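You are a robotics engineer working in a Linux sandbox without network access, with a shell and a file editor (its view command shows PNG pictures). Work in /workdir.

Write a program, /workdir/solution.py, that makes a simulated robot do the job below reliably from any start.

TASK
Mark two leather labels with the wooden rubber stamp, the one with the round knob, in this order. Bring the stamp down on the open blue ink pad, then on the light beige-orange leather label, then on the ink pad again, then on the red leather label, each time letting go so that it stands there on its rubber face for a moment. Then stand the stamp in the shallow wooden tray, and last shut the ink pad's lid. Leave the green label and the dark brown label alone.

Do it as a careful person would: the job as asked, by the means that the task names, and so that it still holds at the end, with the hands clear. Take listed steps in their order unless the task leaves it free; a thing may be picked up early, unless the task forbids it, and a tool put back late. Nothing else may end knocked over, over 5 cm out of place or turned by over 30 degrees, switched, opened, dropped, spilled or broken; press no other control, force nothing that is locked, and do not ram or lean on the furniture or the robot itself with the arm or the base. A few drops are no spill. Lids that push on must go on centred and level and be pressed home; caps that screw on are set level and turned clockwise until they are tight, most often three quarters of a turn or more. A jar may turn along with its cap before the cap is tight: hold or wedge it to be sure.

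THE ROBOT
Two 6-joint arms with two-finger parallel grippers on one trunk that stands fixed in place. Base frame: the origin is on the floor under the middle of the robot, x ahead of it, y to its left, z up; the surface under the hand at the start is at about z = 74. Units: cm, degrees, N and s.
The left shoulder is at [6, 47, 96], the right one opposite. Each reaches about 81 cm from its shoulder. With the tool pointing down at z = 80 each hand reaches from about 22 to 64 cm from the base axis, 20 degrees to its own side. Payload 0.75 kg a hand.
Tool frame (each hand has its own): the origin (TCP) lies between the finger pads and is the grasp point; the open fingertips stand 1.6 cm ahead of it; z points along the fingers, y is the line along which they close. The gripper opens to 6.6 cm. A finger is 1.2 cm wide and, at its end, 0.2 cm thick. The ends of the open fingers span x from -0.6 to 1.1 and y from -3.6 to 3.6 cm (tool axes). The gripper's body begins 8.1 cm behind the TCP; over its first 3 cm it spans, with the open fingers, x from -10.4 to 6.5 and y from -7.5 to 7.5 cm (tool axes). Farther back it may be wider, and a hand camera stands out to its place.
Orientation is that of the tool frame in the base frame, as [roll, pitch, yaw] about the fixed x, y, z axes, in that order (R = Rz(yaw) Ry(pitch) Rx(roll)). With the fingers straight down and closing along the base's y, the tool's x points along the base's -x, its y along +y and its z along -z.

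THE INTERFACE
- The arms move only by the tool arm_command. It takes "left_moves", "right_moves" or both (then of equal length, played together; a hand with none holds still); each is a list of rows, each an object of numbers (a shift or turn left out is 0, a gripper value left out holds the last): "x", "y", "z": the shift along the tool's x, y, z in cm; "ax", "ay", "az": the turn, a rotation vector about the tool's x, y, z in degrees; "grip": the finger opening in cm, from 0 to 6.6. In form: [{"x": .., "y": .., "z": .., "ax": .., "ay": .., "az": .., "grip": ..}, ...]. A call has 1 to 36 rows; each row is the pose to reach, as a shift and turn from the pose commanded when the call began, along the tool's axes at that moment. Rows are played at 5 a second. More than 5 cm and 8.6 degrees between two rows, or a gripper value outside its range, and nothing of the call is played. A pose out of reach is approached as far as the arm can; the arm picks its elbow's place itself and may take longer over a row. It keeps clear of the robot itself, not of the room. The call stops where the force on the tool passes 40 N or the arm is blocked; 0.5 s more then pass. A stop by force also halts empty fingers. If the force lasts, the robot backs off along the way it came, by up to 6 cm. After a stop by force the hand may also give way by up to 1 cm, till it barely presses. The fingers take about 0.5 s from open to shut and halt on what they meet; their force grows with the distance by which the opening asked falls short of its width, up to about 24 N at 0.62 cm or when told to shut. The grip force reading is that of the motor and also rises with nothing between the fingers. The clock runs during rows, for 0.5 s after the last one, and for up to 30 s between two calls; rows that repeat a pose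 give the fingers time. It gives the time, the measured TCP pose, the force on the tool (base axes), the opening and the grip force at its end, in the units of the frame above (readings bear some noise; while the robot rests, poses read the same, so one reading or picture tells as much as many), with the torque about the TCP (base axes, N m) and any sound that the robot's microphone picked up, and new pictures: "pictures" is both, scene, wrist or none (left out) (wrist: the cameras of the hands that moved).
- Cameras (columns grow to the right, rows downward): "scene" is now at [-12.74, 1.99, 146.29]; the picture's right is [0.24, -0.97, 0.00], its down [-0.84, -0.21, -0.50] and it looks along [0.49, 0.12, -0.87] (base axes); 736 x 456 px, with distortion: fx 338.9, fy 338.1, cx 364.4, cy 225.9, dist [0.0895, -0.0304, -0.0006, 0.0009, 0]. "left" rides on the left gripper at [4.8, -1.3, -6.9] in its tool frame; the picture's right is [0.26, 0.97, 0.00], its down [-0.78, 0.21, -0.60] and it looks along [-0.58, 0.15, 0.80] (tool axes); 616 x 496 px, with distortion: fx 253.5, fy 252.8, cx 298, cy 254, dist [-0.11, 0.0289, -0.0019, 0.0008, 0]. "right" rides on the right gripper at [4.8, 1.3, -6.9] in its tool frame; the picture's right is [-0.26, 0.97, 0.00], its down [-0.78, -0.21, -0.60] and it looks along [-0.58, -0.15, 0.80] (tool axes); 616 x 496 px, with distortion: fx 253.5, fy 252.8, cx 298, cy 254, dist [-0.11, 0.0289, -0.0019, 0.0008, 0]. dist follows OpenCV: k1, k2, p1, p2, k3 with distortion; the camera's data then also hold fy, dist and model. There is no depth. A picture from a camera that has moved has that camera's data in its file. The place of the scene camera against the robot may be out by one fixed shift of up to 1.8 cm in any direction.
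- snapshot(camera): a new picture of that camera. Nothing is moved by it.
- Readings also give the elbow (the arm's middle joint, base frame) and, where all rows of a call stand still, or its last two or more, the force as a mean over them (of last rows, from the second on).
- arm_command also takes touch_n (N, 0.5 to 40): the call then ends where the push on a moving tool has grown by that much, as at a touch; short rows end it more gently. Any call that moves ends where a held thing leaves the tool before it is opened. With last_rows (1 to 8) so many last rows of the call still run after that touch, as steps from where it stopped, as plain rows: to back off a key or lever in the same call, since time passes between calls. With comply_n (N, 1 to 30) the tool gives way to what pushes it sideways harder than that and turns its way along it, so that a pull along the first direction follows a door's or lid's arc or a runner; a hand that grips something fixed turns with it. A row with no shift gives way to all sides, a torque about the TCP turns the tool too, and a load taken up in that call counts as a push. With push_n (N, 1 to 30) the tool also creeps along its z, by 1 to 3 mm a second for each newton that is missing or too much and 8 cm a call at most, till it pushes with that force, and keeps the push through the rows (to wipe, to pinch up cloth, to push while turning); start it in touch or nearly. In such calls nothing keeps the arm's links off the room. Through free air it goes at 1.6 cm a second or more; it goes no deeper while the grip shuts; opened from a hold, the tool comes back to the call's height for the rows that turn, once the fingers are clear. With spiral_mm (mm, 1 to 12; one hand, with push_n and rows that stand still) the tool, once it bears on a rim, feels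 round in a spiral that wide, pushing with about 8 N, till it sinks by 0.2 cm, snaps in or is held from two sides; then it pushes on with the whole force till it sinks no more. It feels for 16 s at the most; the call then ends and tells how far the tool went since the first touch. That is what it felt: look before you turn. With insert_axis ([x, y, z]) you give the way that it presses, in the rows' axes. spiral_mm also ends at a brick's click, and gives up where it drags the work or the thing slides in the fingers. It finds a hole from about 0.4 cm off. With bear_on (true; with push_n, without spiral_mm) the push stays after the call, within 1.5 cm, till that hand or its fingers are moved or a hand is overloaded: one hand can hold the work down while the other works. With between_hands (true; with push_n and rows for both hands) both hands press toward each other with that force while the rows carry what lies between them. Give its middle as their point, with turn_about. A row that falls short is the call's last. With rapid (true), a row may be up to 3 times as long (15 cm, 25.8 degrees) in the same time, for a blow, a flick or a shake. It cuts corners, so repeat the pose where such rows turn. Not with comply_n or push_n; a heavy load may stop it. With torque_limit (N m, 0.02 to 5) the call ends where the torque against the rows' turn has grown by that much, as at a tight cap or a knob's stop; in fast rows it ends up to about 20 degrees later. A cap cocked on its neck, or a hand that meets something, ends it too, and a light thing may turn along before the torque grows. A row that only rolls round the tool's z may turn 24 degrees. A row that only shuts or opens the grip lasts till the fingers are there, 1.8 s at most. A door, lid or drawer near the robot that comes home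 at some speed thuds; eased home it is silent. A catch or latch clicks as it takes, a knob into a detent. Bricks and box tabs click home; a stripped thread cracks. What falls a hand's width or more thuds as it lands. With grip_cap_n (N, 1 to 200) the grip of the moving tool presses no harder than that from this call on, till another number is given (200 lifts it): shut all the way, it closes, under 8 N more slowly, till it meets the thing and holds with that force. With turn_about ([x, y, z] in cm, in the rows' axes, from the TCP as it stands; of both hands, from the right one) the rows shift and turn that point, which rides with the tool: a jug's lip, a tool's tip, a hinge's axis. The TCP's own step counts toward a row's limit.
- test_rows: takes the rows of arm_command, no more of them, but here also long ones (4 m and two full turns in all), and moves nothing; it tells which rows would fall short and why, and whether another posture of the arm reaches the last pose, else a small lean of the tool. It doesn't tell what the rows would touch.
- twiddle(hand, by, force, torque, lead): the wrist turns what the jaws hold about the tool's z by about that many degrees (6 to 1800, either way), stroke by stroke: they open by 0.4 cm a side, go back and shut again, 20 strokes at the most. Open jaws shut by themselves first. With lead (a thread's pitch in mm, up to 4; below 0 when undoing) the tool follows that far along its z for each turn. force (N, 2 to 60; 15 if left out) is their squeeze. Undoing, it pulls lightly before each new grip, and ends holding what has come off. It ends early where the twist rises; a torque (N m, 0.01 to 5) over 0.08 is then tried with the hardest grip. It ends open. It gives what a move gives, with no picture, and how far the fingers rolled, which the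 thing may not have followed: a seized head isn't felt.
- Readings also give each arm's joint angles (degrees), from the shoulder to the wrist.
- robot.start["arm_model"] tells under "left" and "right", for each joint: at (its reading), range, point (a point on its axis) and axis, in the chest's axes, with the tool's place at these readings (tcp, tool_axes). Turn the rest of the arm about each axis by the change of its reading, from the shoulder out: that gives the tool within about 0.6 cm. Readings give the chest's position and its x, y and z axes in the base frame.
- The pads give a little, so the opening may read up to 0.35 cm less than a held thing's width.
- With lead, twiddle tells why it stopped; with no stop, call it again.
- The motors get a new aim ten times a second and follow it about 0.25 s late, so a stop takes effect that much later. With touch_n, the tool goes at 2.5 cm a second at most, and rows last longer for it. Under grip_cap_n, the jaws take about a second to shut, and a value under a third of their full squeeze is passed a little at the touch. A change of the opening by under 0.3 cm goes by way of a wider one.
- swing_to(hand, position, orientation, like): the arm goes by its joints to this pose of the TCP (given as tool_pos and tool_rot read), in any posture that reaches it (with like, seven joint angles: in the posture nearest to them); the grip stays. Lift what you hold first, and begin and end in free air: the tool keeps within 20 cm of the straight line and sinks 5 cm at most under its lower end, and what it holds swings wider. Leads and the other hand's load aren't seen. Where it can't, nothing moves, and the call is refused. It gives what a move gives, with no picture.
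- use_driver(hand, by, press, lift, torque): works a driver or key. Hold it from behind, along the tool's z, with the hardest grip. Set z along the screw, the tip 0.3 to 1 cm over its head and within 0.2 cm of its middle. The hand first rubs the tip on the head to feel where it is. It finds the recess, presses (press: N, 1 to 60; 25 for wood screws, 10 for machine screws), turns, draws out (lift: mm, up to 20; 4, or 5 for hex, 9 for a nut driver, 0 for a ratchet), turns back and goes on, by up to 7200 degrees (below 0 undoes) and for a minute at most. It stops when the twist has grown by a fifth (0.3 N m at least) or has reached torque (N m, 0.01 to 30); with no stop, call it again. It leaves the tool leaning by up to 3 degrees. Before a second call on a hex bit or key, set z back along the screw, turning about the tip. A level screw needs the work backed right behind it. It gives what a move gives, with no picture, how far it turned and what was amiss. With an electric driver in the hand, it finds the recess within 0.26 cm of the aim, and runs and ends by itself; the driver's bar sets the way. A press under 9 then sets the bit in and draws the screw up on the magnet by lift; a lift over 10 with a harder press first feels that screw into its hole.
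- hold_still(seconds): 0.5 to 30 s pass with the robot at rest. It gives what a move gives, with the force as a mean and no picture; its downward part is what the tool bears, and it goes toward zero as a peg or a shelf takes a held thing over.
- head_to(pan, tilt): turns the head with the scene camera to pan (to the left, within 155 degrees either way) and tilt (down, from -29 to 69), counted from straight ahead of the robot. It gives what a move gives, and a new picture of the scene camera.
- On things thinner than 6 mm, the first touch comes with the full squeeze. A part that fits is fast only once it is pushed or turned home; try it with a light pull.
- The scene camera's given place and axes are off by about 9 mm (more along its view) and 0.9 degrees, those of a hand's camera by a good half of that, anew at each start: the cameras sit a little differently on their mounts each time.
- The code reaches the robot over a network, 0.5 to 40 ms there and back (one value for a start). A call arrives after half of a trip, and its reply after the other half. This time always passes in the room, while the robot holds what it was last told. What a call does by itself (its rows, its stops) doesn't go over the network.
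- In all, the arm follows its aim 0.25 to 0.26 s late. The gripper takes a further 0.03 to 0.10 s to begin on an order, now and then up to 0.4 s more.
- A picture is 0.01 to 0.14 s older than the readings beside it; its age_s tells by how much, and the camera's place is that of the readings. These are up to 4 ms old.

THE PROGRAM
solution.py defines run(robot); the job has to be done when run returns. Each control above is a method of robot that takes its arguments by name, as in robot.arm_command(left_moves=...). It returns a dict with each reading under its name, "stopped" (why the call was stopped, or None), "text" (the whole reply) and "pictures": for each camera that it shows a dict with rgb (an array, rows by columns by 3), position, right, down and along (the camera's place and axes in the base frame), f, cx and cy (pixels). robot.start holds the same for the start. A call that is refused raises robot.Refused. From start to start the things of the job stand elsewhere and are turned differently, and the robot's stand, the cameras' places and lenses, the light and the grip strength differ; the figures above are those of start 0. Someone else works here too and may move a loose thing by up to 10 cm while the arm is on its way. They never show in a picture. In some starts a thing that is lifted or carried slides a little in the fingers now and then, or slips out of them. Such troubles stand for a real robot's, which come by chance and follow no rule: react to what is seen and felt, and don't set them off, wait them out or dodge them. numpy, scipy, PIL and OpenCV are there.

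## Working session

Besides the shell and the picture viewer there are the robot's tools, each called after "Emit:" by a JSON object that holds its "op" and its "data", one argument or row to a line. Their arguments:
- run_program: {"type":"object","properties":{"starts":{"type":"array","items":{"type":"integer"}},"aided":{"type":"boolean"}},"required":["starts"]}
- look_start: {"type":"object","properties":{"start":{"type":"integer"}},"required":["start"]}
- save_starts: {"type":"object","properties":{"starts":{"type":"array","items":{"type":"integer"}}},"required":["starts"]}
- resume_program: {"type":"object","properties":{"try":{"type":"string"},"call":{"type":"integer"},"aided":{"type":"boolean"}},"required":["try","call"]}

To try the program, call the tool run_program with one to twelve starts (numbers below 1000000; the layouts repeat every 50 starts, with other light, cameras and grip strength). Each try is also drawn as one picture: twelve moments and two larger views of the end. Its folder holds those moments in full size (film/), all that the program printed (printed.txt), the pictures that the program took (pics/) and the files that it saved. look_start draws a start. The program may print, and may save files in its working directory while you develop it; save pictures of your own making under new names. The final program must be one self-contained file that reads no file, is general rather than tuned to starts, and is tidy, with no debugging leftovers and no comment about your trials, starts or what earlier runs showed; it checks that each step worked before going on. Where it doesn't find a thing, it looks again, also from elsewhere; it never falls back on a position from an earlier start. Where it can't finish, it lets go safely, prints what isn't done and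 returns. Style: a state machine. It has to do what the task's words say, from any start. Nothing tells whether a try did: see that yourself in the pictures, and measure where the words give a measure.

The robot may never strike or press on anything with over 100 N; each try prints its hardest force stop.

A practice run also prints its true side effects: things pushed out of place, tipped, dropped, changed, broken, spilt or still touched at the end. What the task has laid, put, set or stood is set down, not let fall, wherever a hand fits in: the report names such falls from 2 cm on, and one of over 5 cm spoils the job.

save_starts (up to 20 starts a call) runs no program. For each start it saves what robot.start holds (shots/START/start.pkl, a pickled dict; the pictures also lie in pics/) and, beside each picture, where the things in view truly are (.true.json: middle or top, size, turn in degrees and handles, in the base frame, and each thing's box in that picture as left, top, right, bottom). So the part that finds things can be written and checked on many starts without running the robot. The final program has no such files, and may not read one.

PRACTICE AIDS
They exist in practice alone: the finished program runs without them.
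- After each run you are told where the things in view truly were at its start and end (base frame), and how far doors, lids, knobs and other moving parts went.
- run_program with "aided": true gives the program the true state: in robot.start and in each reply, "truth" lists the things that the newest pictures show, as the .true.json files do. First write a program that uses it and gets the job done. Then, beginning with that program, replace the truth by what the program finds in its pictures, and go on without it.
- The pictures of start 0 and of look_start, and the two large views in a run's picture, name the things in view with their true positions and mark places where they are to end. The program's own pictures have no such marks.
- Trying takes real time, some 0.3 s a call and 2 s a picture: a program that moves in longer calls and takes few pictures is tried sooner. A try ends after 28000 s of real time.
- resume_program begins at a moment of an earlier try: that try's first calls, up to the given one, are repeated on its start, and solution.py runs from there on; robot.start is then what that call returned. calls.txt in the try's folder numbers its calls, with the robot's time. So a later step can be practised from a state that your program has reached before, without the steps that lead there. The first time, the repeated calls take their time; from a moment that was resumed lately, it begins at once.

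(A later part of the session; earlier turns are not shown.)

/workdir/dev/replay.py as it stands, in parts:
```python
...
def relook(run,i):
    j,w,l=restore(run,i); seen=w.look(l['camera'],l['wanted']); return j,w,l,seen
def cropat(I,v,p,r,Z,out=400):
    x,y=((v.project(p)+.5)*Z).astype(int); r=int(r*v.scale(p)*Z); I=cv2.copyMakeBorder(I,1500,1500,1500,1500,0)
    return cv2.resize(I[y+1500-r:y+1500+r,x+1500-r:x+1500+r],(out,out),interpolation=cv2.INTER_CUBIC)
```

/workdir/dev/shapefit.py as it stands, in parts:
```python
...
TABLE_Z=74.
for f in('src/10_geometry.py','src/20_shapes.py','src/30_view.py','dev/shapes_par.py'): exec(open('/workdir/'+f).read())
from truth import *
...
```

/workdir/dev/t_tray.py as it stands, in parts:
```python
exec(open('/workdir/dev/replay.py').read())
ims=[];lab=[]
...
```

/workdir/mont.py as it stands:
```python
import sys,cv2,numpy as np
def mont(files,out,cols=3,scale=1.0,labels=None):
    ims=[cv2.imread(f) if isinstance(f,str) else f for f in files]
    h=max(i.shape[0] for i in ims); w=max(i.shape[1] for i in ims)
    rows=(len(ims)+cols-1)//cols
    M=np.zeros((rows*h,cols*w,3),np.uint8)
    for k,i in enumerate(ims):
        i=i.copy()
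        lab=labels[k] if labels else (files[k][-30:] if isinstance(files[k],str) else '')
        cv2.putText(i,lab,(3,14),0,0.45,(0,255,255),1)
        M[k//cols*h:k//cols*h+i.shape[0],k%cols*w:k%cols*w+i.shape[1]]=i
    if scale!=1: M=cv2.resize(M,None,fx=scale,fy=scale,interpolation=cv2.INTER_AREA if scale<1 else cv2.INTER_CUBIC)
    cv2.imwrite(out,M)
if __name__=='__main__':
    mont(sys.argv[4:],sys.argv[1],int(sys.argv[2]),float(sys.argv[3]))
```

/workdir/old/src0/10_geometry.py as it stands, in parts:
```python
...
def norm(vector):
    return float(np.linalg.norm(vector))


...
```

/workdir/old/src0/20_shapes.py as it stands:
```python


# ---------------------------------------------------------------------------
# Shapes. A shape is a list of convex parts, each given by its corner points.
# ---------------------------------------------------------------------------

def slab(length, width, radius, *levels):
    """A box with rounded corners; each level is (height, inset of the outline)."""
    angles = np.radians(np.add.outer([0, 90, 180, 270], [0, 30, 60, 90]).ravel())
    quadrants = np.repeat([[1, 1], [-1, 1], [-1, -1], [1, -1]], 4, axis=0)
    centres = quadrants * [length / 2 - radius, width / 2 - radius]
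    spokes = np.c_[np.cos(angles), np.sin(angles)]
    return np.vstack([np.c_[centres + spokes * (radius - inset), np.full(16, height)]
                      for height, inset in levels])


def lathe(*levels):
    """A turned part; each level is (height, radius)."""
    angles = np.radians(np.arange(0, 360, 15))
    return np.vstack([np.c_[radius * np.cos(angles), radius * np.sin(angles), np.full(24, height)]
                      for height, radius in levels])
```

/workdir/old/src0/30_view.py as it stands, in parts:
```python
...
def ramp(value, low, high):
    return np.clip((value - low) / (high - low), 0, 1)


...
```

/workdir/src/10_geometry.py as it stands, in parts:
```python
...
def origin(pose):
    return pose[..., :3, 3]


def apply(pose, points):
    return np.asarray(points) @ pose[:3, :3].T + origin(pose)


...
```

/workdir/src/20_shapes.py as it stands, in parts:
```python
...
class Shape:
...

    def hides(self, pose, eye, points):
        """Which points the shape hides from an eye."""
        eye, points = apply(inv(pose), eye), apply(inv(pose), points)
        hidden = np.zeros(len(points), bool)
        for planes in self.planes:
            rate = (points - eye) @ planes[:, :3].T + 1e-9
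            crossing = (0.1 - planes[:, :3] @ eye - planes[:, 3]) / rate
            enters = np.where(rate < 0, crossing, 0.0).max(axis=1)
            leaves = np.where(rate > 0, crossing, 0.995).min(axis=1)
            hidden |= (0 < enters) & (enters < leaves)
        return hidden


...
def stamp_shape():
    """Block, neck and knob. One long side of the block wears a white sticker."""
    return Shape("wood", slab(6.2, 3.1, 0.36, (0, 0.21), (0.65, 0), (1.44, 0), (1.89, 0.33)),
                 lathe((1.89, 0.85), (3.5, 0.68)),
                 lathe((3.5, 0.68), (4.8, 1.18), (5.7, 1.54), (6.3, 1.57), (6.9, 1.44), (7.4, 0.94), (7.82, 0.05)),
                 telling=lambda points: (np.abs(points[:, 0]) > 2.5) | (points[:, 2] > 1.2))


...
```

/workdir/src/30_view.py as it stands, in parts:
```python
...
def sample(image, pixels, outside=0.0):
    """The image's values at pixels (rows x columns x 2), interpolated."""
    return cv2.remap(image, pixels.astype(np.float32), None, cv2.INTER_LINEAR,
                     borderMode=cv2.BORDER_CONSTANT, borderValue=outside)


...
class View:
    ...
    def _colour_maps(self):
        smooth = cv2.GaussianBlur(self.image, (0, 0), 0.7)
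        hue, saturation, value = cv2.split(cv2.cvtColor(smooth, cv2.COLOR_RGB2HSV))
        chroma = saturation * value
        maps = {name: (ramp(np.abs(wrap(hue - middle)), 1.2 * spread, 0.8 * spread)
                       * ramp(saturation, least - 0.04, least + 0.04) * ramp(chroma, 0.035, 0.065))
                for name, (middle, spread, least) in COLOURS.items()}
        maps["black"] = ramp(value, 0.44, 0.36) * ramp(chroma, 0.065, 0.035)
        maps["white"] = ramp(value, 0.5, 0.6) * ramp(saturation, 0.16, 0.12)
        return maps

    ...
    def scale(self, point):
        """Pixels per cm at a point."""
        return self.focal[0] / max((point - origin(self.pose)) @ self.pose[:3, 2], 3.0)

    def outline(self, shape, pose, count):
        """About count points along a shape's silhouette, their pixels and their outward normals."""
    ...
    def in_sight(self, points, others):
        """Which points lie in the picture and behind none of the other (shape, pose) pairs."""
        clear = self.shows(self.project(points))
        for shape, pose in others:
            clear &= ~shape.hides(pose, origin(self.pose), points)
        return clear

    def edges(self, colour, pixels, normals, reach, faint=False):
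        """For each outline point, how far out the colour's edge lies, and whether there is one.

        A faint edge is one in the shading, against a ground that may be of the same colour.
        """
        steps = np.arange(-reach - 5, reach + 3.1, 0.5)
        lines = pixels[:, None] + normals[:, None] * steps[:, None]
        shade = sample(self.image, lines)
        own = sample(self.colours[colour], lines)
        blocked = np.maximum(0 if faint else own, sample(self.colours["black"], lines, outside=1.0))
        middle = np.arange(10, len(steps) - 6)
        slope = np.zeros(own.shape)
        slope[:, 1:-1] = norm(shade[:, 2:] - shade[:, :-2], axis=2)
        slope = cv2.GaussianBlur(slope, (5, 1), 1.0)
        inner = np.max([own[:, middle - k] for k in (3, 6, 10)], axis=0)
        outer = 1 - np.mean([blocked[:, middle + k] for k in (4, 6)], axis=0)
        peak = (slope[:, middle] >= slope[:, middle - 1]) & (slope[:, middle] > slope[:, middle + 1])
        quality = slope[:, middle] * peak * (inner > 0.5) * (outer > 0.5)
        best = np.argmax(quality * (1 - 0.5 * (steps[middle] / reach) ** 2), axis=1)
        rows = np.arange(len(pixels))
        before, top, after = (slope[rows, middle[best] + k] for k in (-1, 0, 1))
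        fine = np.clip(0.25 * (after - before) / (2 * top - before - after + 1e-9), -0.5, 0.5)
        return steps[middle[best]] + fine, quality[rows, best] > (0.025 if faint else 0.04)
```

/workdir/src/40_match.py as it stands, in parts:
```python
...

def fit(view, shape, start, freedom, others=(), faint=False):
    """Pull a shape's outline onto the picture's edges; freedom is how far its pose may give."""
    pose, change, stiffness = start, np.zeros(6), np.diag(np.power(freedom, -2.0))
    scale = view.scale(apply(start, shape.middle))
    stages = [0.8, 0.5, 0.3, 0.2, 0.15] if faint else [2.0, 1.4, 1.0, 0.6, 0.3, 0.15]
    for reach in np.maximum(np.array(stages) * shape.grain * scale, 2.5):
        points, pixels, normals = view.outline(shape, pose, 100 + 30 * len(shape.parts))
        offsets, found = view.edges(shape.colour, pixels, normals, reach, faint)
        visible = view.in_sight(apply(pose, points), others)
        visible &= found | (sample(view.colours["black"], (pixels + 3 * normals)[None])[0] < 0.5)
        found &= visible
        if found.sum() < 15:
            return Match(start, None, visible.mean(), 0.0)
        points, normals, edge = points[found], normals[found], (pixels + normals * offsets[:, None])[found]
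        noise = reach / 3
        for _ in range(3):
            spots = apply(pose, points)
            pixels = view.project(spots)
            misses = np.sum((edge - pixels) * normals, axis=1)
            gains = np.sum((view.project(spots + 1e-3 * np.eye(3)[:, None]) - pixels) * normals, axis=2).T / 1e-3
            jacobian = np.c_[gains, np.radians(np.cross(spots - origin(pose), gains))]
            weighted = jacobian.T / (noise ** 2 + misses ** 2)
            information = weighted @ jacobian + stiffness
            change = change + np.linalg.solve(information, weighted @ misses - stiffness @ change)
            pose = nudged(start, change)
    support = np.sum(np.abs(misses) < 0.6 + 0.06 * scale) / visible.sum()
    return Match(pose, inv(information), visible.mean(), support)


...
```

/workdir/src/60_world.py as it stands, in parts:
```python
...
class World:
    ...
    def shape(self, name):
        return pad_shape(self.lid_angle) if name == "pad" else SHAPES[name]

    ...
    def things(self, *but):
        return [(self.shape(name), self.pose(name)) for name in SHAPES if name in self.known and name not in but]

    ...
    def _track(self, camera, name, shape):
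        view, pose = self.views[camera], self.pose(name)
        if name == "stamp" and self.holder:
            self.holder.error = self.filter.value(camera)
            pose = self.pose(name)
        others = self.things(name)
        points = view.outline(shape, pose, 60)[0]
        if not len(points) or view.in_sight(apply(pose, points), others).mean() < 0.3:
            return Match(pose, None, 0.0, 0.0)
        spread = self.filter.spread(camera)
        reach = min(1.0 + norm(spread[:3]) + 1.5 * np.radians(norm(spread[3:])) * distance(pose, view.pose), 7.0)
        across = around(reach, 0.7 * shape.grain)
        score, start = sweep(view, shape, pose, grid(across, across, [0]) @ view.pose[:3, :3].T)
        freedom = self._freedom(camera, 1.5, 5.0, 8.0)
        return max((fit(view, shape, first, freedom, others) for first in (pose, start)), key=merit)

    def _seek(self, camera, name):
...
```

```bash
cd /workdir && cat dev/wrap.py dev/load.py dev/replay.py build.sh lk.py; ls runs
```

```text
# ---- development logging (not part of the final program) ----
import pickle, traceback, copy as _cp, time as _time
np.set_printoptions(precision=2, suppress=True, linewidth=220)
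_LOG = []; _LOOKS = []; _T = open('trace.txt', 'w')
def _p(*a): print(*a, file=_T, flush=True)
_call = Link.call
def _call2(self, control, **kw):
    r = _call(self, control, **kw); _LOG.append((control, kw, r))
    for l in r['text'].split('\n'):
        if 'heard' in l or 'reach' in l: _p('     !!', len(_LOG), l[:300])
    if r.get('stopped'): _p('     !! stopped', len(_LOG), r['stopped'])
    return r
Link.call = _call2
_look = World.look
def _look2(self, camera, wanted=()):
    before = _cp.deepcopy(dict(filter=(self.filter.state, self.filter.covariance), known=self.known, lid_angle=self.lid_angle, stamp=self.stamp, mount_errors=self.mount_errors, last_places=self.last_places))
    self._notes = []
    seen = _look(self, camera, wanted); r = _LOG[-1][2]; v = self.views[camera]
    rd = {k: x for k, x in self.link.readings.items() if k not in ('pictures', 'truth')}
    _LOOKS.append(dict(call=len(_LOG), camera=camera, wanted=set(wanted), before=before, holder=self.holder and self.holder.side, picture=r['pictures'][camera], readings=rd, truth=r.get('truth'), seen=seen, pose=v.pose, error=self.filter.value(camera), poses={n: self.pose(n) for n in self.known}))
    line = f"  look {len(_LOOKS)-1} c{len(_LOG)} {camera} {' '.join(self._notes)} err {self.filter.value(camera).round(1)}"
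    if 'stamp' in seen and camera != 'scene':
        h = inv(self.arms[camera].pose) @ self.pose('stamp'); line += f" knob {apply(h, KNOB)} lean {lean(self.pose('stamp')[:3,2]):.1f} z {self.pose('stamp')[2,3]:.2f}"
    st = [t for t in r.get('truth') or [] if t['name'] == 'rubber stamp']
    if st and 'stamp' in self.known: line += f" | true {st[0]['centre']} tilt {st[0]['tilt']} d {apply(self.pose('stamp'), KNOB) - st[0]['handles'][0]}"
    _p(line)
    I = np.clip(v.image[..., ::-1] * 220, 0, 255).astype(np.uint8).copy()
    for n in self.known:
        for q in v.outline(self.shape(n), self.pose(n), 200)[1]:
            if np.abs(q).max() < 5000: cv2.circle(I, tuple(np.round(q).astype(int)), 0, (0, 255, 0) if n in seen else (255, 0, 255), -1)
    cv2.imwrite(f'look{len(_LOOKS)-1:02d}.jpg', I if camera == 'scene' else I[::-1, ::-1])
    return seen
World.look = _look2
def _note(fn, tag):
    def g(self, camera, name, *a, **k):
        m = fn(self, camera, name, *a, **k)
        if m.visible > .25 or tag: self._notes.append(f"{tag}{name[:2]}{m.visible*9.9:.0f}/{m.support*100:.0f}")
        return m
    return g
World._track = _note(World._track, ''); World._seek = _note(World._seek, 'S:')
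def _state(name):
    fn = getattr(Job, name)
    def g(self):
        _p(f"{name.upper()} step {self.step} c{len(_LOG)} t{self.link.readings['time_s']} {self.arm.side} q {self.arm.joints.round(0)} w {self.arm.opening}")
        try: return fn(self)
        except Setback as e: _p('  SETBACK', e); raise
    setattr(Job, name, g)
for _s in State:
    if _s is not State.DONE: _state(_s.name.lower())
_follow = Arm.follow
def _follow2(self, path, in_touch=False):
    _follow(self, path, in_touch); d = difference(self.pose, self.forward(path[-1]))
    _p(f"    move c{len(_LOG)} {self.side} n{len(path)} to {origin(self.pose).round(1)} miss {d[:3]} {norm(d[3:]):.1f} dq {(self.joints - path[-1]).round(1)} F {self.link.readings[self.side + '_force']}")
Arm.follow = _follow2
_on = Job._stamp_on
def _on2(self, name, *a):
    r = _on(self, name, *a)
    if 'stamp' in self.world.known:
        s = inv(self.world.pose(name)) @ self.world.pose('stamp'); line = f"  on {name} {r} {origin(s)} yaw {wrap(bearing(s[:,0]),180):.0f} lean {lean(s[:3,2]):.1f}"
        st = [t for t in _LOOKS[-1]['truth'] or [] if t['name'] == 'rubber stamp']
        if st:
            c = [t for l in _LOOKS[::-1] for t in l['truth'] if t['name'] in ('leather label', 'ink pad', 'label tray') and 'centre' in t and norm(np.subtract(t['centre'], st[0]['centre'])[:2]) < 4.5]
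            if c: line += f" | TRUE {np.subtract(st[0]['centre'], c[0]['centre'])[:2]} foot {st[0]['foot_top_z'][0]} yaw {wrap(st[0]['yaw'] - c[0]['yaw'], 180)} tilt {st[0]['tilt']}"
        _p(line)
    return r
Job._stamp_on = _on2
def run(robot):
    t0 = _time.time()
    try: Job(robot).run()
    except Exception: traceback.print_exc(); _p(traceback.format_exc())
    finally:
        print('looks', len(_LOOKS), 'calls', len(_LOG), 'real', round(_time.time() - t0))
        for l in _LOOKS: l['picture'] = dict(l['picture'], rgb=cv2.imencode('.png', l['picture']['rgb'])[1])
        pickle.dump(dict(looks=_LOOKS, calls=[(c, k, {a: b for a, b in r.items() if a != 'pictures'}) for c, k, r in _LOG]), open('log.pkl', 'wb'))
import sys,pickle,json,os,glob,time
sys.path.insert(0,'/workdir')
for _f in sorted(glob.glob('/workdir/src/*.py')): exec(compile(open(_f).read(),_f,'exec'))
import truth
from mont import mont
np.set_printoptions(precision=2,suppress=True,linewidth=200)
def tpose(t): return make_pose([*t['centre'][:2],t['foot_top_z'][0]],rot_z(t['yaw']))
def tnamed(T): return {(k+' label' if k in('red','green','brown','beige') else k):v for k,v in truth.named(T).items()}
def draw(v,items,Z=2):
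    I=cv2.resize(np.clip(v.image[...,::-1]*220,0,255).astype(np.uint8),None,fx=Z,fy=Z,interpolation=cv2.INTER_CUBIC)
    for sh,p in items:
        for q in v.outline(sh,p,200)[1]:
            if np.abs(q).max()<5000: cv2.circle(I,tuple(((q+.5)*Z).astype(int)),0,(0,255,0),-1)
    return I
exec(open('/workdir/dev/load.py').read())
import copy as _cp
class Fake:
    Refused=KeyError
    def __init__(s,l): s.start=l['readings']; s.l=l
    def snapshot(s,camera): return {'pictures':{camera:dict(s.l['picture'],rgb=cv2.imdecode(s.l['picture']['rgb'],1))}}
_C={}
def log(run):
    if run not in _C: _C.clear(); _C[run]=pickle.load(open(glob.glob(f'/workdir/runs/{int(run):03d}_*/log.pkl')[0],'rb'))
    return _C[run]
def restore(run,i):
    l=log(run)['looks'][i]; j=Job(Fake(l)); w=j.world; b=_cp.deepcopy(l['before'])
    w.filter.state,w.filter.covariance=b.pop('filter'); w.__dict__.update(b); w.holder=j.arms.get(l['holder'])
    for h in SIDES: j.arms[h].error=w.filter.value(h)
    return j,w,l
def _note(fn, tag):
    def g(self, camera, name, *a, **k):
        m = fn(self, camera, name, *a, **k); self.last=getattr(self,'last',{}); self.last[tag+name]=m
        if m.visible > .25 or tag: self.notes=getattr(self,'notes','')+(f" {tag}{name[:2]}{m.visible*9.9:.0f}/{m.support*100:.0f}")
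        return m
    return g
World._track = _note(World._track, ''); World._seek = _note(World._seek, 'S:')
def relook(run,i):
    j,w,l=restore(run,i); seen=w.look(l['camera'],l['wanted']); return j,w,l,seen
def cropat(I,v,p,r,Z,out=400):
    x,y=((v.project(p)+.5)*Z).astype(int); r=int(r*v.scale(p)*Z); I=cv2.copyMakeBorder(I,1500,1500,1500,1500,0)
    return cv2.resize(I[y+1500-r:y+1500+r,x+1500-r:x+1500+r],(out,out),interpolation=cv2.INTER_CUBIC)
#!/bin/bash
cd /workdir; cat src/*.py > solution.py; [ "$1" = final ] || cat dev/wrap.py >> solution.py
python -m py_compile solution.py && wc -l solution.py
import sys,glob
from mont import mont
run=glob.glob(f'/workdir/runs/{int(sys.argv[1]):03d}_*')[0]
ids=[]
for a in sys.argv[4:]: ids+=list(range(int(a.split('-')[0]),int(a.split('-')[-1])+1))
mont([f'{run}/look{i:02d}.jpg' for i in ids],'view/a.png',int(sys.argv[2]),float(sys.argv[3]),[str(i) for i in ids])
003_start0
004_start1
005_start1
006_start1
007_start1
008_start13
```

```bash
cd /workdir && export OMP_NUM_THREADS=1 OPENBLAS_NUM_THREADS=1 && grep -n "look\|^[A-Z]" runs/008_start13/trace.txt | cut -c1-200 | tail -75; python lk.py 8 3 0.75 37-45
```

```text
44:GRASP step 1 c44 t55.4 left q [-54.  47.  61.   3.  72. -43.] w 5.0
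46:  look 13 c46 left pa7/90 br7/100 be3/100 st10/100 err [-0.1 -0.3  0.1 -1.2 -0.7  3.4] knob [-0.06 -0.01  0.04] lean 0.4 z 75.25 | true [36.2, 6.2, 79.2] tilt 0 d [-0.02  0.16 -0.05]
48:  look 14 c50 left pa8/94 tr3/98 re4/91 br10/99 be10/100 st8/90 err [-0.1 -0.3  0.1 -1.2 -0.8  3.4] knob [-0.06  0.01  0.03] lean 0.7 z 77.83 | true [36.1, 6.7, 81.9] tilt 0 d [-0.01  0.05 -0.07]
49:CARRY step 1 c50 t60.9 left q [-54.  50.  63.   3.  68. -43.] w 2.71
51:  look 15 c52 left pa3/0 tr3/100 br3/100 be10/77 pa3/0 st8/47 S:st7/50 err [-0.1  0.1  0.1 -0.9 -0.6  3.5] | true [42.5, 22.6, 82.6] tilt 1 d [ 0.15  0.08 -0.02]
52:SET_DOWN step 1 c52 t65.9 left q [-35.  36.  86.   2.  56.  35.] w 2.71
55:  look 16 c55 left br3/100 st9/80 err [-0.1  0.1  0.1 -1.1 -0.6  3.5] knob [-0.28  0.06  0.16] lean 1.3 z 75.31 | true [45.3, 25.4, 79.4] tilt 0 d [ 0.24 -0.12 -0.19]
61:  look 17 c62 left st9/81 err [-0.1  0.1  0.1 -1.1 -0.6  3.5] knob [-0.4   0.03  0.26] lean 2.0 z 74.10 | true [45.3, 25.3, 78.3] tilt 1 d [ 0.25 -0.26 -0.3 ]
63:LET_STAND step 1 c62 t72.9 left q [-29.  42.  87.   1.  48.  42.] w 2.71
65:  look 18 c67 left tr4/92 re4/86 br4/100 st10/98 err [-0.1  0.1  0.1 -1.1 -0.8  3.6] knob [ 0.08 -0.03  7.16] lean 0.4 z 74.05 | true [45.3, 25.3, 78.2] tilt 0 d [ 0.19 -0.05 -0.25]
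67:SURVEY step 2 c67 t78.6 left q [-29.  34.  85.   1.  58.  42.] w 4.99
68:APPROACH step 2 c67 t78.6 left q [-29.  34.  85.   1.  58.  42.] w 4.99
70:  look 19 c69 left tr5/95 re6/91 br5/100 st10/100 err [-0.1  0.1  0.2 -1.  -0.8  3.6] knob [-0.09  0.13  6.44] lean 0.5 z 74.09 | true [45.3, 25.3, 78.2] tilt 0 d [ 0.17 -0.02 -0.21]
71:GRASP step 2 c69 t79.8 left q [-30.  38.  80.   1.  64.  42.] w 4.99
74:  look 20 c72 left re4/95 st10/100 err [-0.1  0.1  0.1 -0.9 -0.7  3.7] knob [ 0.16  0.05 -0.12] lean 0.6 z 74.29 | true [45.3, 25.3, 78.2] tilt 0 d [ 0.2   0.03 -0.01]
76:  look 21 c76 left tr4/93 br4/100 st9/86 err [-0.1  0.1  0.1 -0.9 -0.7  3.7] knob [0.15 0.09 0.05] lean 1.2 z 77.73 | true [45.5, 25.3, 81.8] tilt 0 d [ 0.22 -0.09 -0.08]
77:CARRY step 2 c76 t86.2 left q [-30.  41.  80.   1.  60.  41.] w 2.84
79:  look 22 c78 left pa8/96 tr3/100 re4/46 br10/99 be10/100 re4/46 st8/94 err [ 0.1 -0.2  0.1 -1.2 -0.7  3.4] knob [0.33 0.02 0.05] lean 0.5 z 78.90 | true [35.7, 6.1, 82.9] tilt 1 d [ 0.19  0.03 -0.
80:SET_DOWN step 2 c78 t91.3 left q [-54.  50.  62.   2.  70. -40.] w 2.73
83:  look 23 c81 left pa7/97 br7/100 be8/100 st8/95 err [ 0.1 -0.2  0.1 -1.2 -0.7  3.4] knob [ 0.33  0.07 -0.02] lean 0.6 z 76.57 | true [36.0, 6.2, 80.5] tilt 1 d [ 0.2   0.06 -0.03]
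88:  look 24 c87 left pa7/97 br5/100 be3/100 be3/100 st7/98 err [ 0.1 -0.2  0.1 -1.2 -0.7  3.4] knob [ 0.34  0.05 -0.02] lean 0.3 z 75.24 | true [36.1, 6.1, 79.2] tilt 1 d [ 0.21  0.03 -0.06]
90:LET_STAND step 2 c87 t97.3 left q [-54.  53.  63.   2.  65. -41.] w 2.69
92:  look 25 c92 left pa9/94 tr5/98 br10/100 be10/100 st10/98 err [ 0.1 -0.2  0.1 -1.2 -0.7  3.3] knob [0.31 0.16 6.32] lean 1.0 z 75.40 | true [36.2, 6.2, 79.2] tilt 0 d [ 0.1  -0.03  0.1 ]
94:SURVEY step 3 c92 t103.1 left q [-54.  48.  59.   2.  74. -41.] w 5.0
95:APPROACH step 3 c92 t103.1 left q [-54.  48.  59.   2.  74. -41.] w 5.0
98:  look 26 c96 right pa8/94 tr4/86 gr5/100 br10/100 be7/93 st10/95 err [ 0.  -0.2 -0.1 -3.3  1.   1.3] knob [0.3  0.09 6.53] lean 0.0 z 75.41 | true [36.2, 6.2, 79.2] tilt 0 d [ 0.13 -0.05  0.11]
99:GRASP step 3 c96 t114.1 right q [ 56.  52.  54.  14.  55. -34.] w 5.02
103:  look 27 c100 right pa7/66 gr4/100 st9/93 err [-0.1 -0.1 -0.2 -3.3  0.9  1.1] knob [ 0.01 -0.43 -0.27] lean 0.6 z 75.36 | true [36.2, 6.2, 79.2] tilt 0 d [ 0.12 -0.23  0.06]
105:  look 28 c102 right pa7/67 gr3/100 st10/94 err [-0.2 -0.2 -0.2 -3.2  0.9  1.1] knob [ 0.02 -0.02 -0.11] lean 0.6 z 75.36 | true [36.2, 6.2, 79.2] tilt 0 d [ 0.13 -0.28  0.06]
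107:  look 29 c106 right pa5/95 br4/100 gr3/100 st8/88 err [-0.1 -0.2 -0.2 -3.2  0.9  1.2] knob [ 0.06  0.15 -0.1 ] lean 0.3 z 78.60 | true [36.0, 5.8, 82.5] tilt 0 d [ 0.09 -0.15  0.  ]
108:CARRY step 3 c106 t122.2 right q [ 56.  58.  50.  15.  54. -34.] w 2.71
110:  look 30 c108 right re10/100 be4/92 st8/93 err [-0.1  0.2  0.  -3.1  0.7  1.6] knob [ 0.04 -0.   -0.01] lean 1.1 z 78.44 | true [43.5, -5.7, 82.4] tilt 1 d [-0.01 -0.26 -0.06]
111:SET_DOWN step 3 c108 t125.2 right q [49. 47. 70. -8. 44. 32.] w 2.71
115:  look 31 c112 right re4/100 st8/92 err [-0.1  0.3  0.  -3.1  0.7  1.5] knob [ 0.02 -0.01  0.01] lean 0.4 z 75.49 | true [43.7, -9.3, 79.5] tilt 0 d [ 0.04 -0.19 -0.11]
120:  look 32 c118 right st8/94 err [-0.1  0.3  0.  -3.1  0.7  1.5] knob [ 0.03  0.01 -0.01] lean 0.4 z 74.26 | true [43.6, -9.2, 78.3] tilt 1 d [ 0.   -0.22 -0.04]
122:LET_STAND step 3 c118 t132.0 right q [ 47.  47.  79. -10.  35.  33.] w 2.71
124:  look 33 c123 right be3/100 st10/98 err [-0.1  0.3  0.  -3.1  0.7  1.6] knob [0.78 0.18 6.66] lean 0.2 z 74.23 | true [43.6, -9.1, 78.2] tilt 0 d [ 0.02 -0.19 -0.07]
126:SURVEY step 4 c123 t137.6 right q [47. 38. 81. -9. 41. 32.] w 5.02
127:APPROACH step 4 c123 t137.6 right q [47. 38. 81. -9. 41. 32.] w 5.02
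130:  look 34 c127 left st10/97 err [ 0.1 -0.3  0.1 -1.2 -0.7  3.1] knob [ 0.52 -0.4   6.77] lean 1.9 z 73.93 | true [43.6, -9.1, 78.2] tilt 0 d [-0.01 -0.63 -0.38]
131:GRASP step 4 c127 t148.3 left q [-54.  55.  59. -11.  30.  20.] w 5.0
135:  look 35 c131 left st10/85 err [ 0.1 -0.3  0.1 -1.2 -0.7  3.1] knob [-0.3  -0.05 -0.58] lean 3.8 z 74.11 | true [43.6, -9.1, 78.2] tilt 0 d [-0.25 -0.5  -0.21]
138:  look 36 c134 left st10/82 err [ 0.1 -0.3  0.1 -1.2 -0.7  3.1] knob [-0.09 -0.1  -0.02] lean 4.1 z 74.11 | true [43.6, -9.1, 78.2] tilt 0 d [-0.26 -0.51 -0.21]
140:  look 37 c138 left st8/82 err [ 0.1 -0.3  0.1 -1.2 -0.7  3.1] knob [-0.21  0.03 -0.01] lean 3.2 z 77.65 | true [43.8, -9.1, 81.8] tilt 1 d [-0.25 -0.5  -0.26]
141:CARRY step 4 c138 t157.2 left q [-55.  62.  51.  -9.  26.  17.] w 2.69
143:  look 38 c141 left pa6/68 tr7/91 gr7/100 br10/99 be8/78 st8/37 S:st8/36 err [-0.1  0.3  0.2 -1.8 -0.8  3.6] | true [28.0, 30.2, 82.8] tilt 2 d [ 0.17 -0.11 -0.03]
144:SET_DOWN step 4 c141 t164.1 left q [-41.   2. 149. -25. -11.  22.] w 2.69
149:  look 39 c146 left pa5/57 tr3/98 br10/100 be9/100 pa5/57 st8/32 S:st7/41 err [-0.1  0.3  0.2 -1.9 -0.8  3.5] | true [33.8, 23.7, 79.6] tilt 3 d [ 0.15 -0.09  0.02]
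154:  look 40 c152 left pa5/61 br10/100 be7/100 st5/54 S:st6/43 err [-0.1  0.3  0.2 -1.8 -0.7  3.3] | true [34.0, 23.6, 78.5] tilt 2 d [ 0.17 -0.08 -0.1 ]
156:LET_STAND step 4 c152 t172.9 left q [-42.  25. 133.  -9. -17.  10.] w 2.69
158:  look 41 c157 left pa8/61 tr4/100 re5/93 gr8/100 br10/100 be10/100 st7/52 S:st8/60 err [-0.1  0.3  0.1 -2.  -0.9  3.4] | true [34.0, 23.6, 78.4] tilt 0 d [ 0.27 -0.18 -0.  ]
160:RECOVER step 4 c157 t178.9 left q [-42.   8. 138. -17.  -6.  18.] w 4.99
162:  look 42 c162 left pa9/67 tr5/86 re10/100 gr10/100 br10/98 be10/100 S:st7/88 err [-0.   0.1  0.2 -2.6 -0.9  2.8]
163:SURVEY step 4 c162 t185.4 left q [-41. -11. 140.   3.  10.  -2.] w 4.99
164:  look 43 c163 scene pa10/100 tr10/99 re10/100 gr10/100 br9/100 be10/100 S:st9/57 err [ 1.9 -0.7 -1.1  0.2  0.1 -0.5]
166:  look 44 c165 scene pa10/100 tr10/98 re10/100 gr10/100 br10/100 be10/100 S:st10/54 err [ 1.9 -0.7 -1.1  0.2  0.1 -0.5]
168:  look 45 c167 left pa4/98 tr5/100 br10/97 be10/100 S:st10/50 err [ 0.1 -0.1  0.1 -1.9 -0.9  2.7]
171:  look 46 c170 right re10/98 S:st4/40 err [-0.1 -0.1  0.1 -4.   0.6  1.3]
174:  look 47 c173 left re10/100 be3/100 S:st10/40 err [ 0.1  0.1  0.2 -1.7 -0.9  2.2]
177:  look 48 c176 right pa8/97 tr3/90 re10/95 br10/100 be10/100 tr3/92 S:st6/89 err [-0.3 -0.2  0.  -3.6  1.  -1. ]
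180:  look 49 c179 left pa10/100 tr3/83 re10/100 gr10/100 be3/100 S:st10/49 err [-0.2  0.2  0.3 -1.6 -0.8  2.8]
183:  look 50 c182 right pa10/95 tr7/92 re10/100 gr5/92 br10/99 be10/100 S:st10/82 err [-0.3 -0.4  0.2 -3.9  0.6  0.4] knob [-34.09   5.9   26.73] lean 108.6 z 78.17 | true [34.0, 23.6, 78.4] tilt 0 d
184:APPROACH step 4 c182 t239.9 left q [ -4.  -2. 110.   1.  73.  49.] w 4.99
186:RECOVER step 4 c182 t239.9 left q [ -4.  -2. 110.   1.  73.  49.] w 4.99
188:  look 51 c187 left tr7/91 br10/100 be10/100 S:st6/80 err [-0.1  0.1  0.3 -1.4 -1.   2.9] | true [34.0, 23.6, 78.4] tilt 0 d [-5.77 -0.01 -4.38]
189:SURVEY step 4 c187 t246.8 left q [ -3.  -5. 100.   1.  85.  50.] w 4.99
190:  look 52 c188 scene pa10/100 tr10/98 re10/100 gr10/100 br10/100 be10/100 S:st8/57 err [ 1.9 -0.7 -1.1  0.2  0.1 -0.4]
193:  look 53 c191 scene pa10/100 tr10/98 re10/100 gr10/100 br10/100 be10/100 S:st8/55 err [ 1.9 -0.7 -1.1  0.2  0.1 -0.4]
195:  look 54 c193 left tr5/100 br10/98 be10/100 pa4/100 S:st10/51 err [ 0.1 -0.3  0.2 -1.5 -1.   2.7]
198:  look 55 c196 right re10/98 S:st3/58 err [-0.4 -0.4  0.2 -3.6  0.8  0.6]
201:  look 56 c199 left re10/100 be3/100 S:st2/78 err [ 0.1 -0.3  0.2 -1.4 -0.9  2.3]
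204:  look 57 c202 right pa8/97 tr3/95 re10/95 br10/98 be10/100 S:st6/90 err [-0.4 -0.3  0.3 -3.3  0.4 -1.2]
207:  look 58 c205 left pa10/100 tr4/85 re10/100 gr10/100 be4/100 S:st3/79 err [-0.1 -0.   0.3 -1.4 -0.9  2.9]
210:  look 59 c208 right pa10/96 tr7/90 re10/100 gr4/93 br10/100 be10/100 S:st7/76 err [-0.4 -0.6  0.2 -3.9  0.8  0.4]
212:GIVE_UP step 4 c209 t308.1 left q [ -3.  -3. 110.   1.  74.  50.] w 4.99
```

View /workdir/view/a.png

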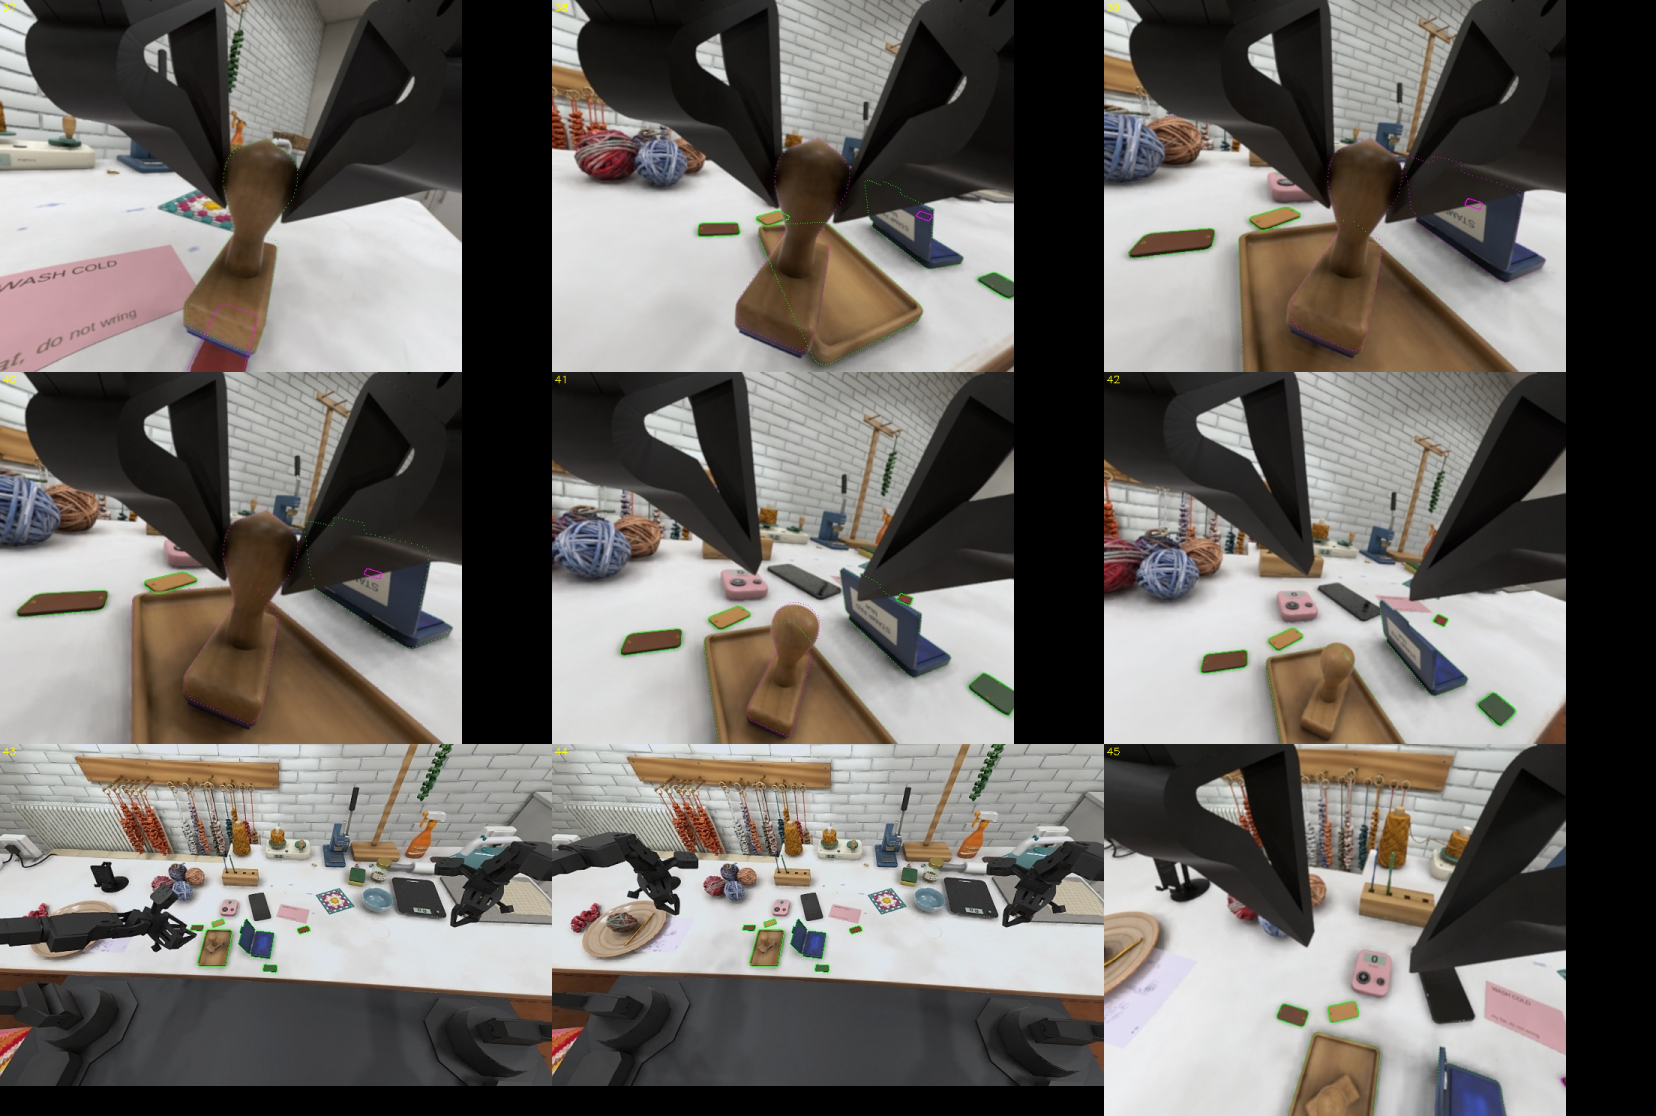

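```bash
cd /workdir && export OMP_NUM_THREADS=1 OPENBLAS_NUM_THREADS=1 && cat > dev/t_edge.py <<'E'
exec(open('/workdir/dev/replay.py').read())
# usage: name run:look ...   draws found / not found outline points on picture and colour map
name=sys.argv[1].replace('_',' '); tiles=[]
for a in sys.argv[2:]:
    run,i=map(int,a.split(':')); j,w,l,seen=relook(run,i); v=w.views[l['camera']]
    m=max([w.last[k] for k in (name,'S:'+name) if k in w.last],key=merit); print(a,w.notes)
    sh=w.shape(name); p=m.pose
    pts,px,nr=v.outline(sh,p,190); vis=v.in_sight(apply(p,pts),w.things(name))
    off,found=v.edges(sh.colour,px,nr,max(2.5,.15*sh.grain*v.scale(origin(p))),*([v.camouflaged(sh,apply(p,pts),w.things(name))] if hasattr(v,'camouflaged') else []))
    Z=3
    for k,I in enumerate((np.clip(v.image[...,::-1]*260,0,255).astype(np.uint8),(np.dstack([v.colours['black'],v.colours[sh.colour]*.6,v.colours[sh.colour]*.6])*255).astype(np.uint8))):
        I=cv2.resize(I,None,fx=Z,fy=Z,interpolation=cv2.INTER_CUBIC)
        for q,o,f,s in zip(px,off,found,vis):
            c=(128,128,128) if not s else (0,255,0) if f and abs(o)<.6+.06*v.scale(origin(p)) else (0,255,255) if f else (0,0,255)
            cv2.circle(I,tuple(((q+.5)*Z).astype(int)),max(1,int(v.scale(origin(p))/7)),c,-1)
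        I=cropat(I,v,apply(p,sh.middle),11*sh.grain,Z,400); tiles.append(I if l['camera']=='scene' else I[::-1,::-1])
while len(tiles)%4: tiles.append(tiles[0]*0)
cv2.imwrite('view/a.png',np.vstack([np.hstack(tiles[k:k+4]) for k in range(0,len(tiles),4)]))
E
python dev/t_edge.py stamp 8:15 8:17 8:36 8:38 8:39 8:41
```

```text
8:15  pa3/0 tr3/100 br3/100 be10/77 pa3/0 st8/47 S:st7/50
8:17  st9/81
8:36  st10/82
8:38  pa6/68 tr7/91 gr7/100 br10/99 be8/78 st8/37 S:st8/36
8:39  pa5/57 tr3/98 br10/100 be9/100 pa5/57 st8/32 S:st7/41
8:41  pa8/61 tr4/100 re5/93 gr8/100 br10/100 be10/100 st7/52 S:st8/60
```

View /workdir/view/a.png

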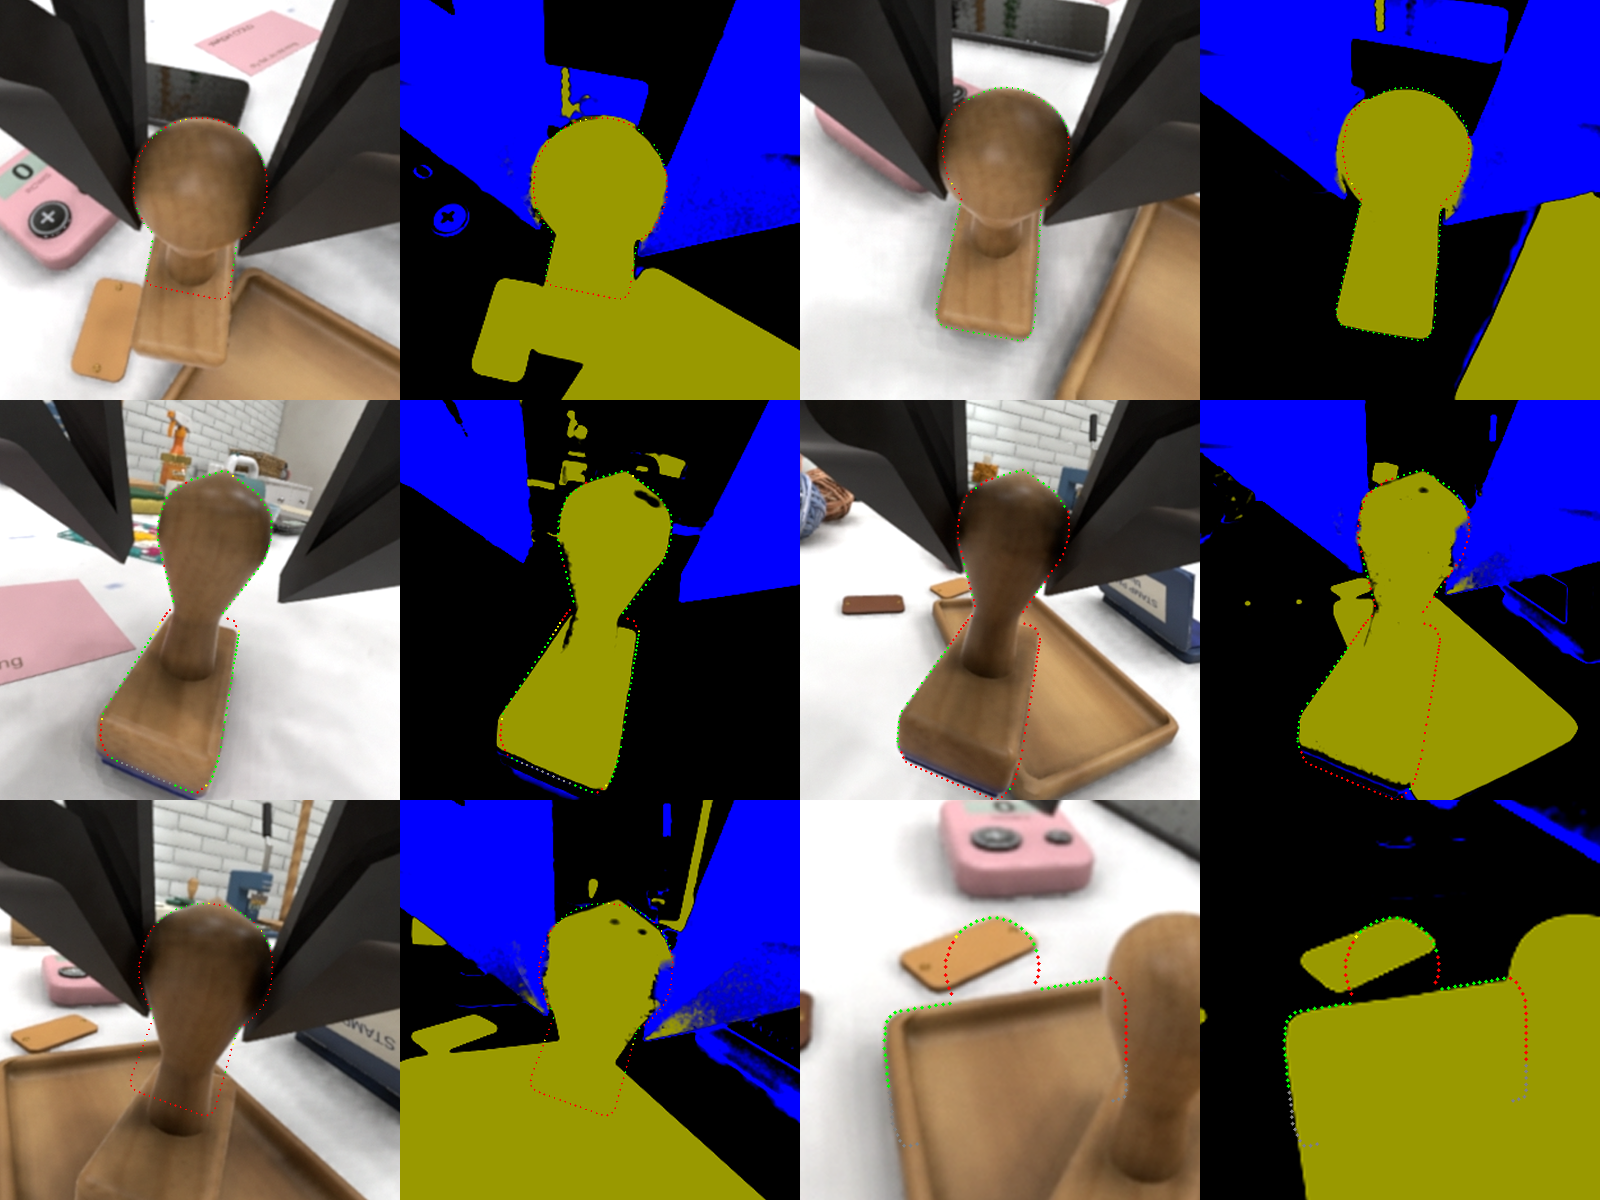

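```bash
cd /workdir && export OMP_NUM_THREADS=1 OPENBLAS_NUM_THREADS=1 && (git init -q 2>/dev/null; echo -e "runs\nshots\nview\n*.pkl\nstart*\n__pycache__" > .gitignore; git add src dev/*.py build.sh >/dev/null 2>&1; git -c user.name=a -c user.email=a@b commit -qm "first draft" ; true) && python - <<'E'
import re
def sub(f,a,b):
    s=open(f).read(); assert s.count(a)==1,(f,a,s.count(a)); open(f,'w').write(s.replace(a,b))
f='src/30_view.py'
s=open(f).read()
i=s.index('    def edges(')
s=s[:i]+'''    def camouflaged(self, shape, points, others):
        """Which of a shape's points are seen against another thing of the same colour."""
        eye, alike = origin(self.pose), np.zeros(len(points), bool)
        for other, pose in others:
            if other.colour == shape.colour:
                alike |= other.hides(pose, eye, eye + 10 * (points - eye), margin=0.6)
        return alike

    def edges(self, colour, pixels, normals, reach, camouflaged):
        """For each outline point, how far out the colour's edge lies, and whether there is one."""
        steps = np.arange(-reach - 5, reach + 3.1, 0.5)
        lines = pixels[:, None] + normals[:, None] * steps[:, None]
        shade = sample(self.image, lines)
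        own = sample(self.colours[colour], lines)
        blocked = np.maximum(own * ~camouflaged[:, None], sample(self.colours["black"], lines, outside=1.0))
        middle = np.arange(10, len(steps) - 6)
        slope = np.zeros(own.shape)
        slope[:, 1:-1] = norm(shade[:, 2:] - shade[:, :-2], axis=2)
        slope = cv2.GaussianBlur(slope, (5, 1), 1.0)
        inner = np.max([own[:, middle - k] for k in (3, 6, 10)], axis=0)
        outer = 1 - np.mean([blocked[:, middle + k] for k in (4, 6)], axis=0)
        peak = (slope[:, middle] >= slope[:, middle - 1]) & (slope[:, middle] > slope[:, middle + 1])
        quality = slope[:, middle] * peak * (inner > 0.5) * (outer > 0.5)
        best = np.argmax(quality * (1 - 0.5 * (steps[middle] / reach) ** 2), axis=1)
        rows = np.arange(len(pixels))
        before, top, after = (slope[rows, middle[best] + k] for k in (-1, 0, 1))
        fine = np.clip(0.25 * (after - before) / (2 * top - before - after + 1e-9), -0.5, 0.5)
        return steps[middle[best]] + fine, quality[rows, best] > 0.005 + 0.03 * norm(shade[rows, middle[best]], axis=1)


'''
open(f,'w').write(s)
sub(f,'''        maps["white"] = ramp(value, 0.5, 0.6) * ramp(saturation, 0.16, 0.12)
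''','''        maps["dark"] = np.maximum(maps["black"], ramp(value, 0.3, 0.24))
''')
f='src/40_match.py'
sub(f,'others=(), faint=False):','others=(), slack=2.0):')
sub(f,'''    stages = [0.8, 0.5, 0.3, 0.2, 0.15] if faint else [2.0, 1.4, 1.0, 0.6, 0.3, 0.15]
    for reach in np.maximum(np.array(stages) * shape.grain * scale, 2.5):
''','''    stages = np.array([2.0, 1.4, 1.0, 0.6, 0.3, 0.2, 0.15])
    for reach in np.maximum(stages[stages <= slack] * shape.grain * scale, 2.5):
''')
sub(f,'''        offsets, found = view.edges(shape.colour, pixels, normals, reach, faint)
        visible = view.in_sight(apply(pose, points), others)
        visible &= found | (sample(view.colours["black"], (pixels + 3 * normals)[None])[0] < 0.5)
''','''        spots = apply(pose, points)
        offsets, found = view.edges(shape.colour, pixels, normals, reach, view.camouflaged(shape, spots, others))
        visible = view.in_sight(spots, others)
        visible &= found | (sample(view.colours["dark"], (pixels + 3 * normals)[None])[0] < 0.5)
''')
f='src/20_shapes.py'
sub(f,'def hides(self, pose, eye, points):','def hides(self, pose, eye, points, margin=0.1):')
sub(f,'(0.1 - planes','(margin - planes')
sub(f,'(0, 0.21), (0.65, 0)','(0.4, 0.15), (0.65, 0)')
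f='src/60_world.py'
sub(f,'''        return max((fit(view, shape, first, freedom, others) for first in (pose, start)), key=merit)
''','''        tries = (pose, 0.6), (pose, 2.0), (start, 2.0)
        return max((fit(view, shape, first, freedom, others, slack) for first, slack in tries), key=merit)
''')
E
python dev/t_edge.py stamp 8:15 8:17 8:36 8:38 8:39 8:41
```

```text
8:15  pa3/0 tr3/100 br3/100 be10/100 st7/90
8:17  st8/97
8:36  st10/96
8:38  pa6/68 tr7/92 gr7/100 br10/99 be8/82 st8/89
8:39  pa4/68 tr3/100 br10/100 be8/100 st8/95
8:41  pa8/61 tr4/100 re5/97 gr8/100 br10/100 be10/100 st7/95bash: git: command not found
```

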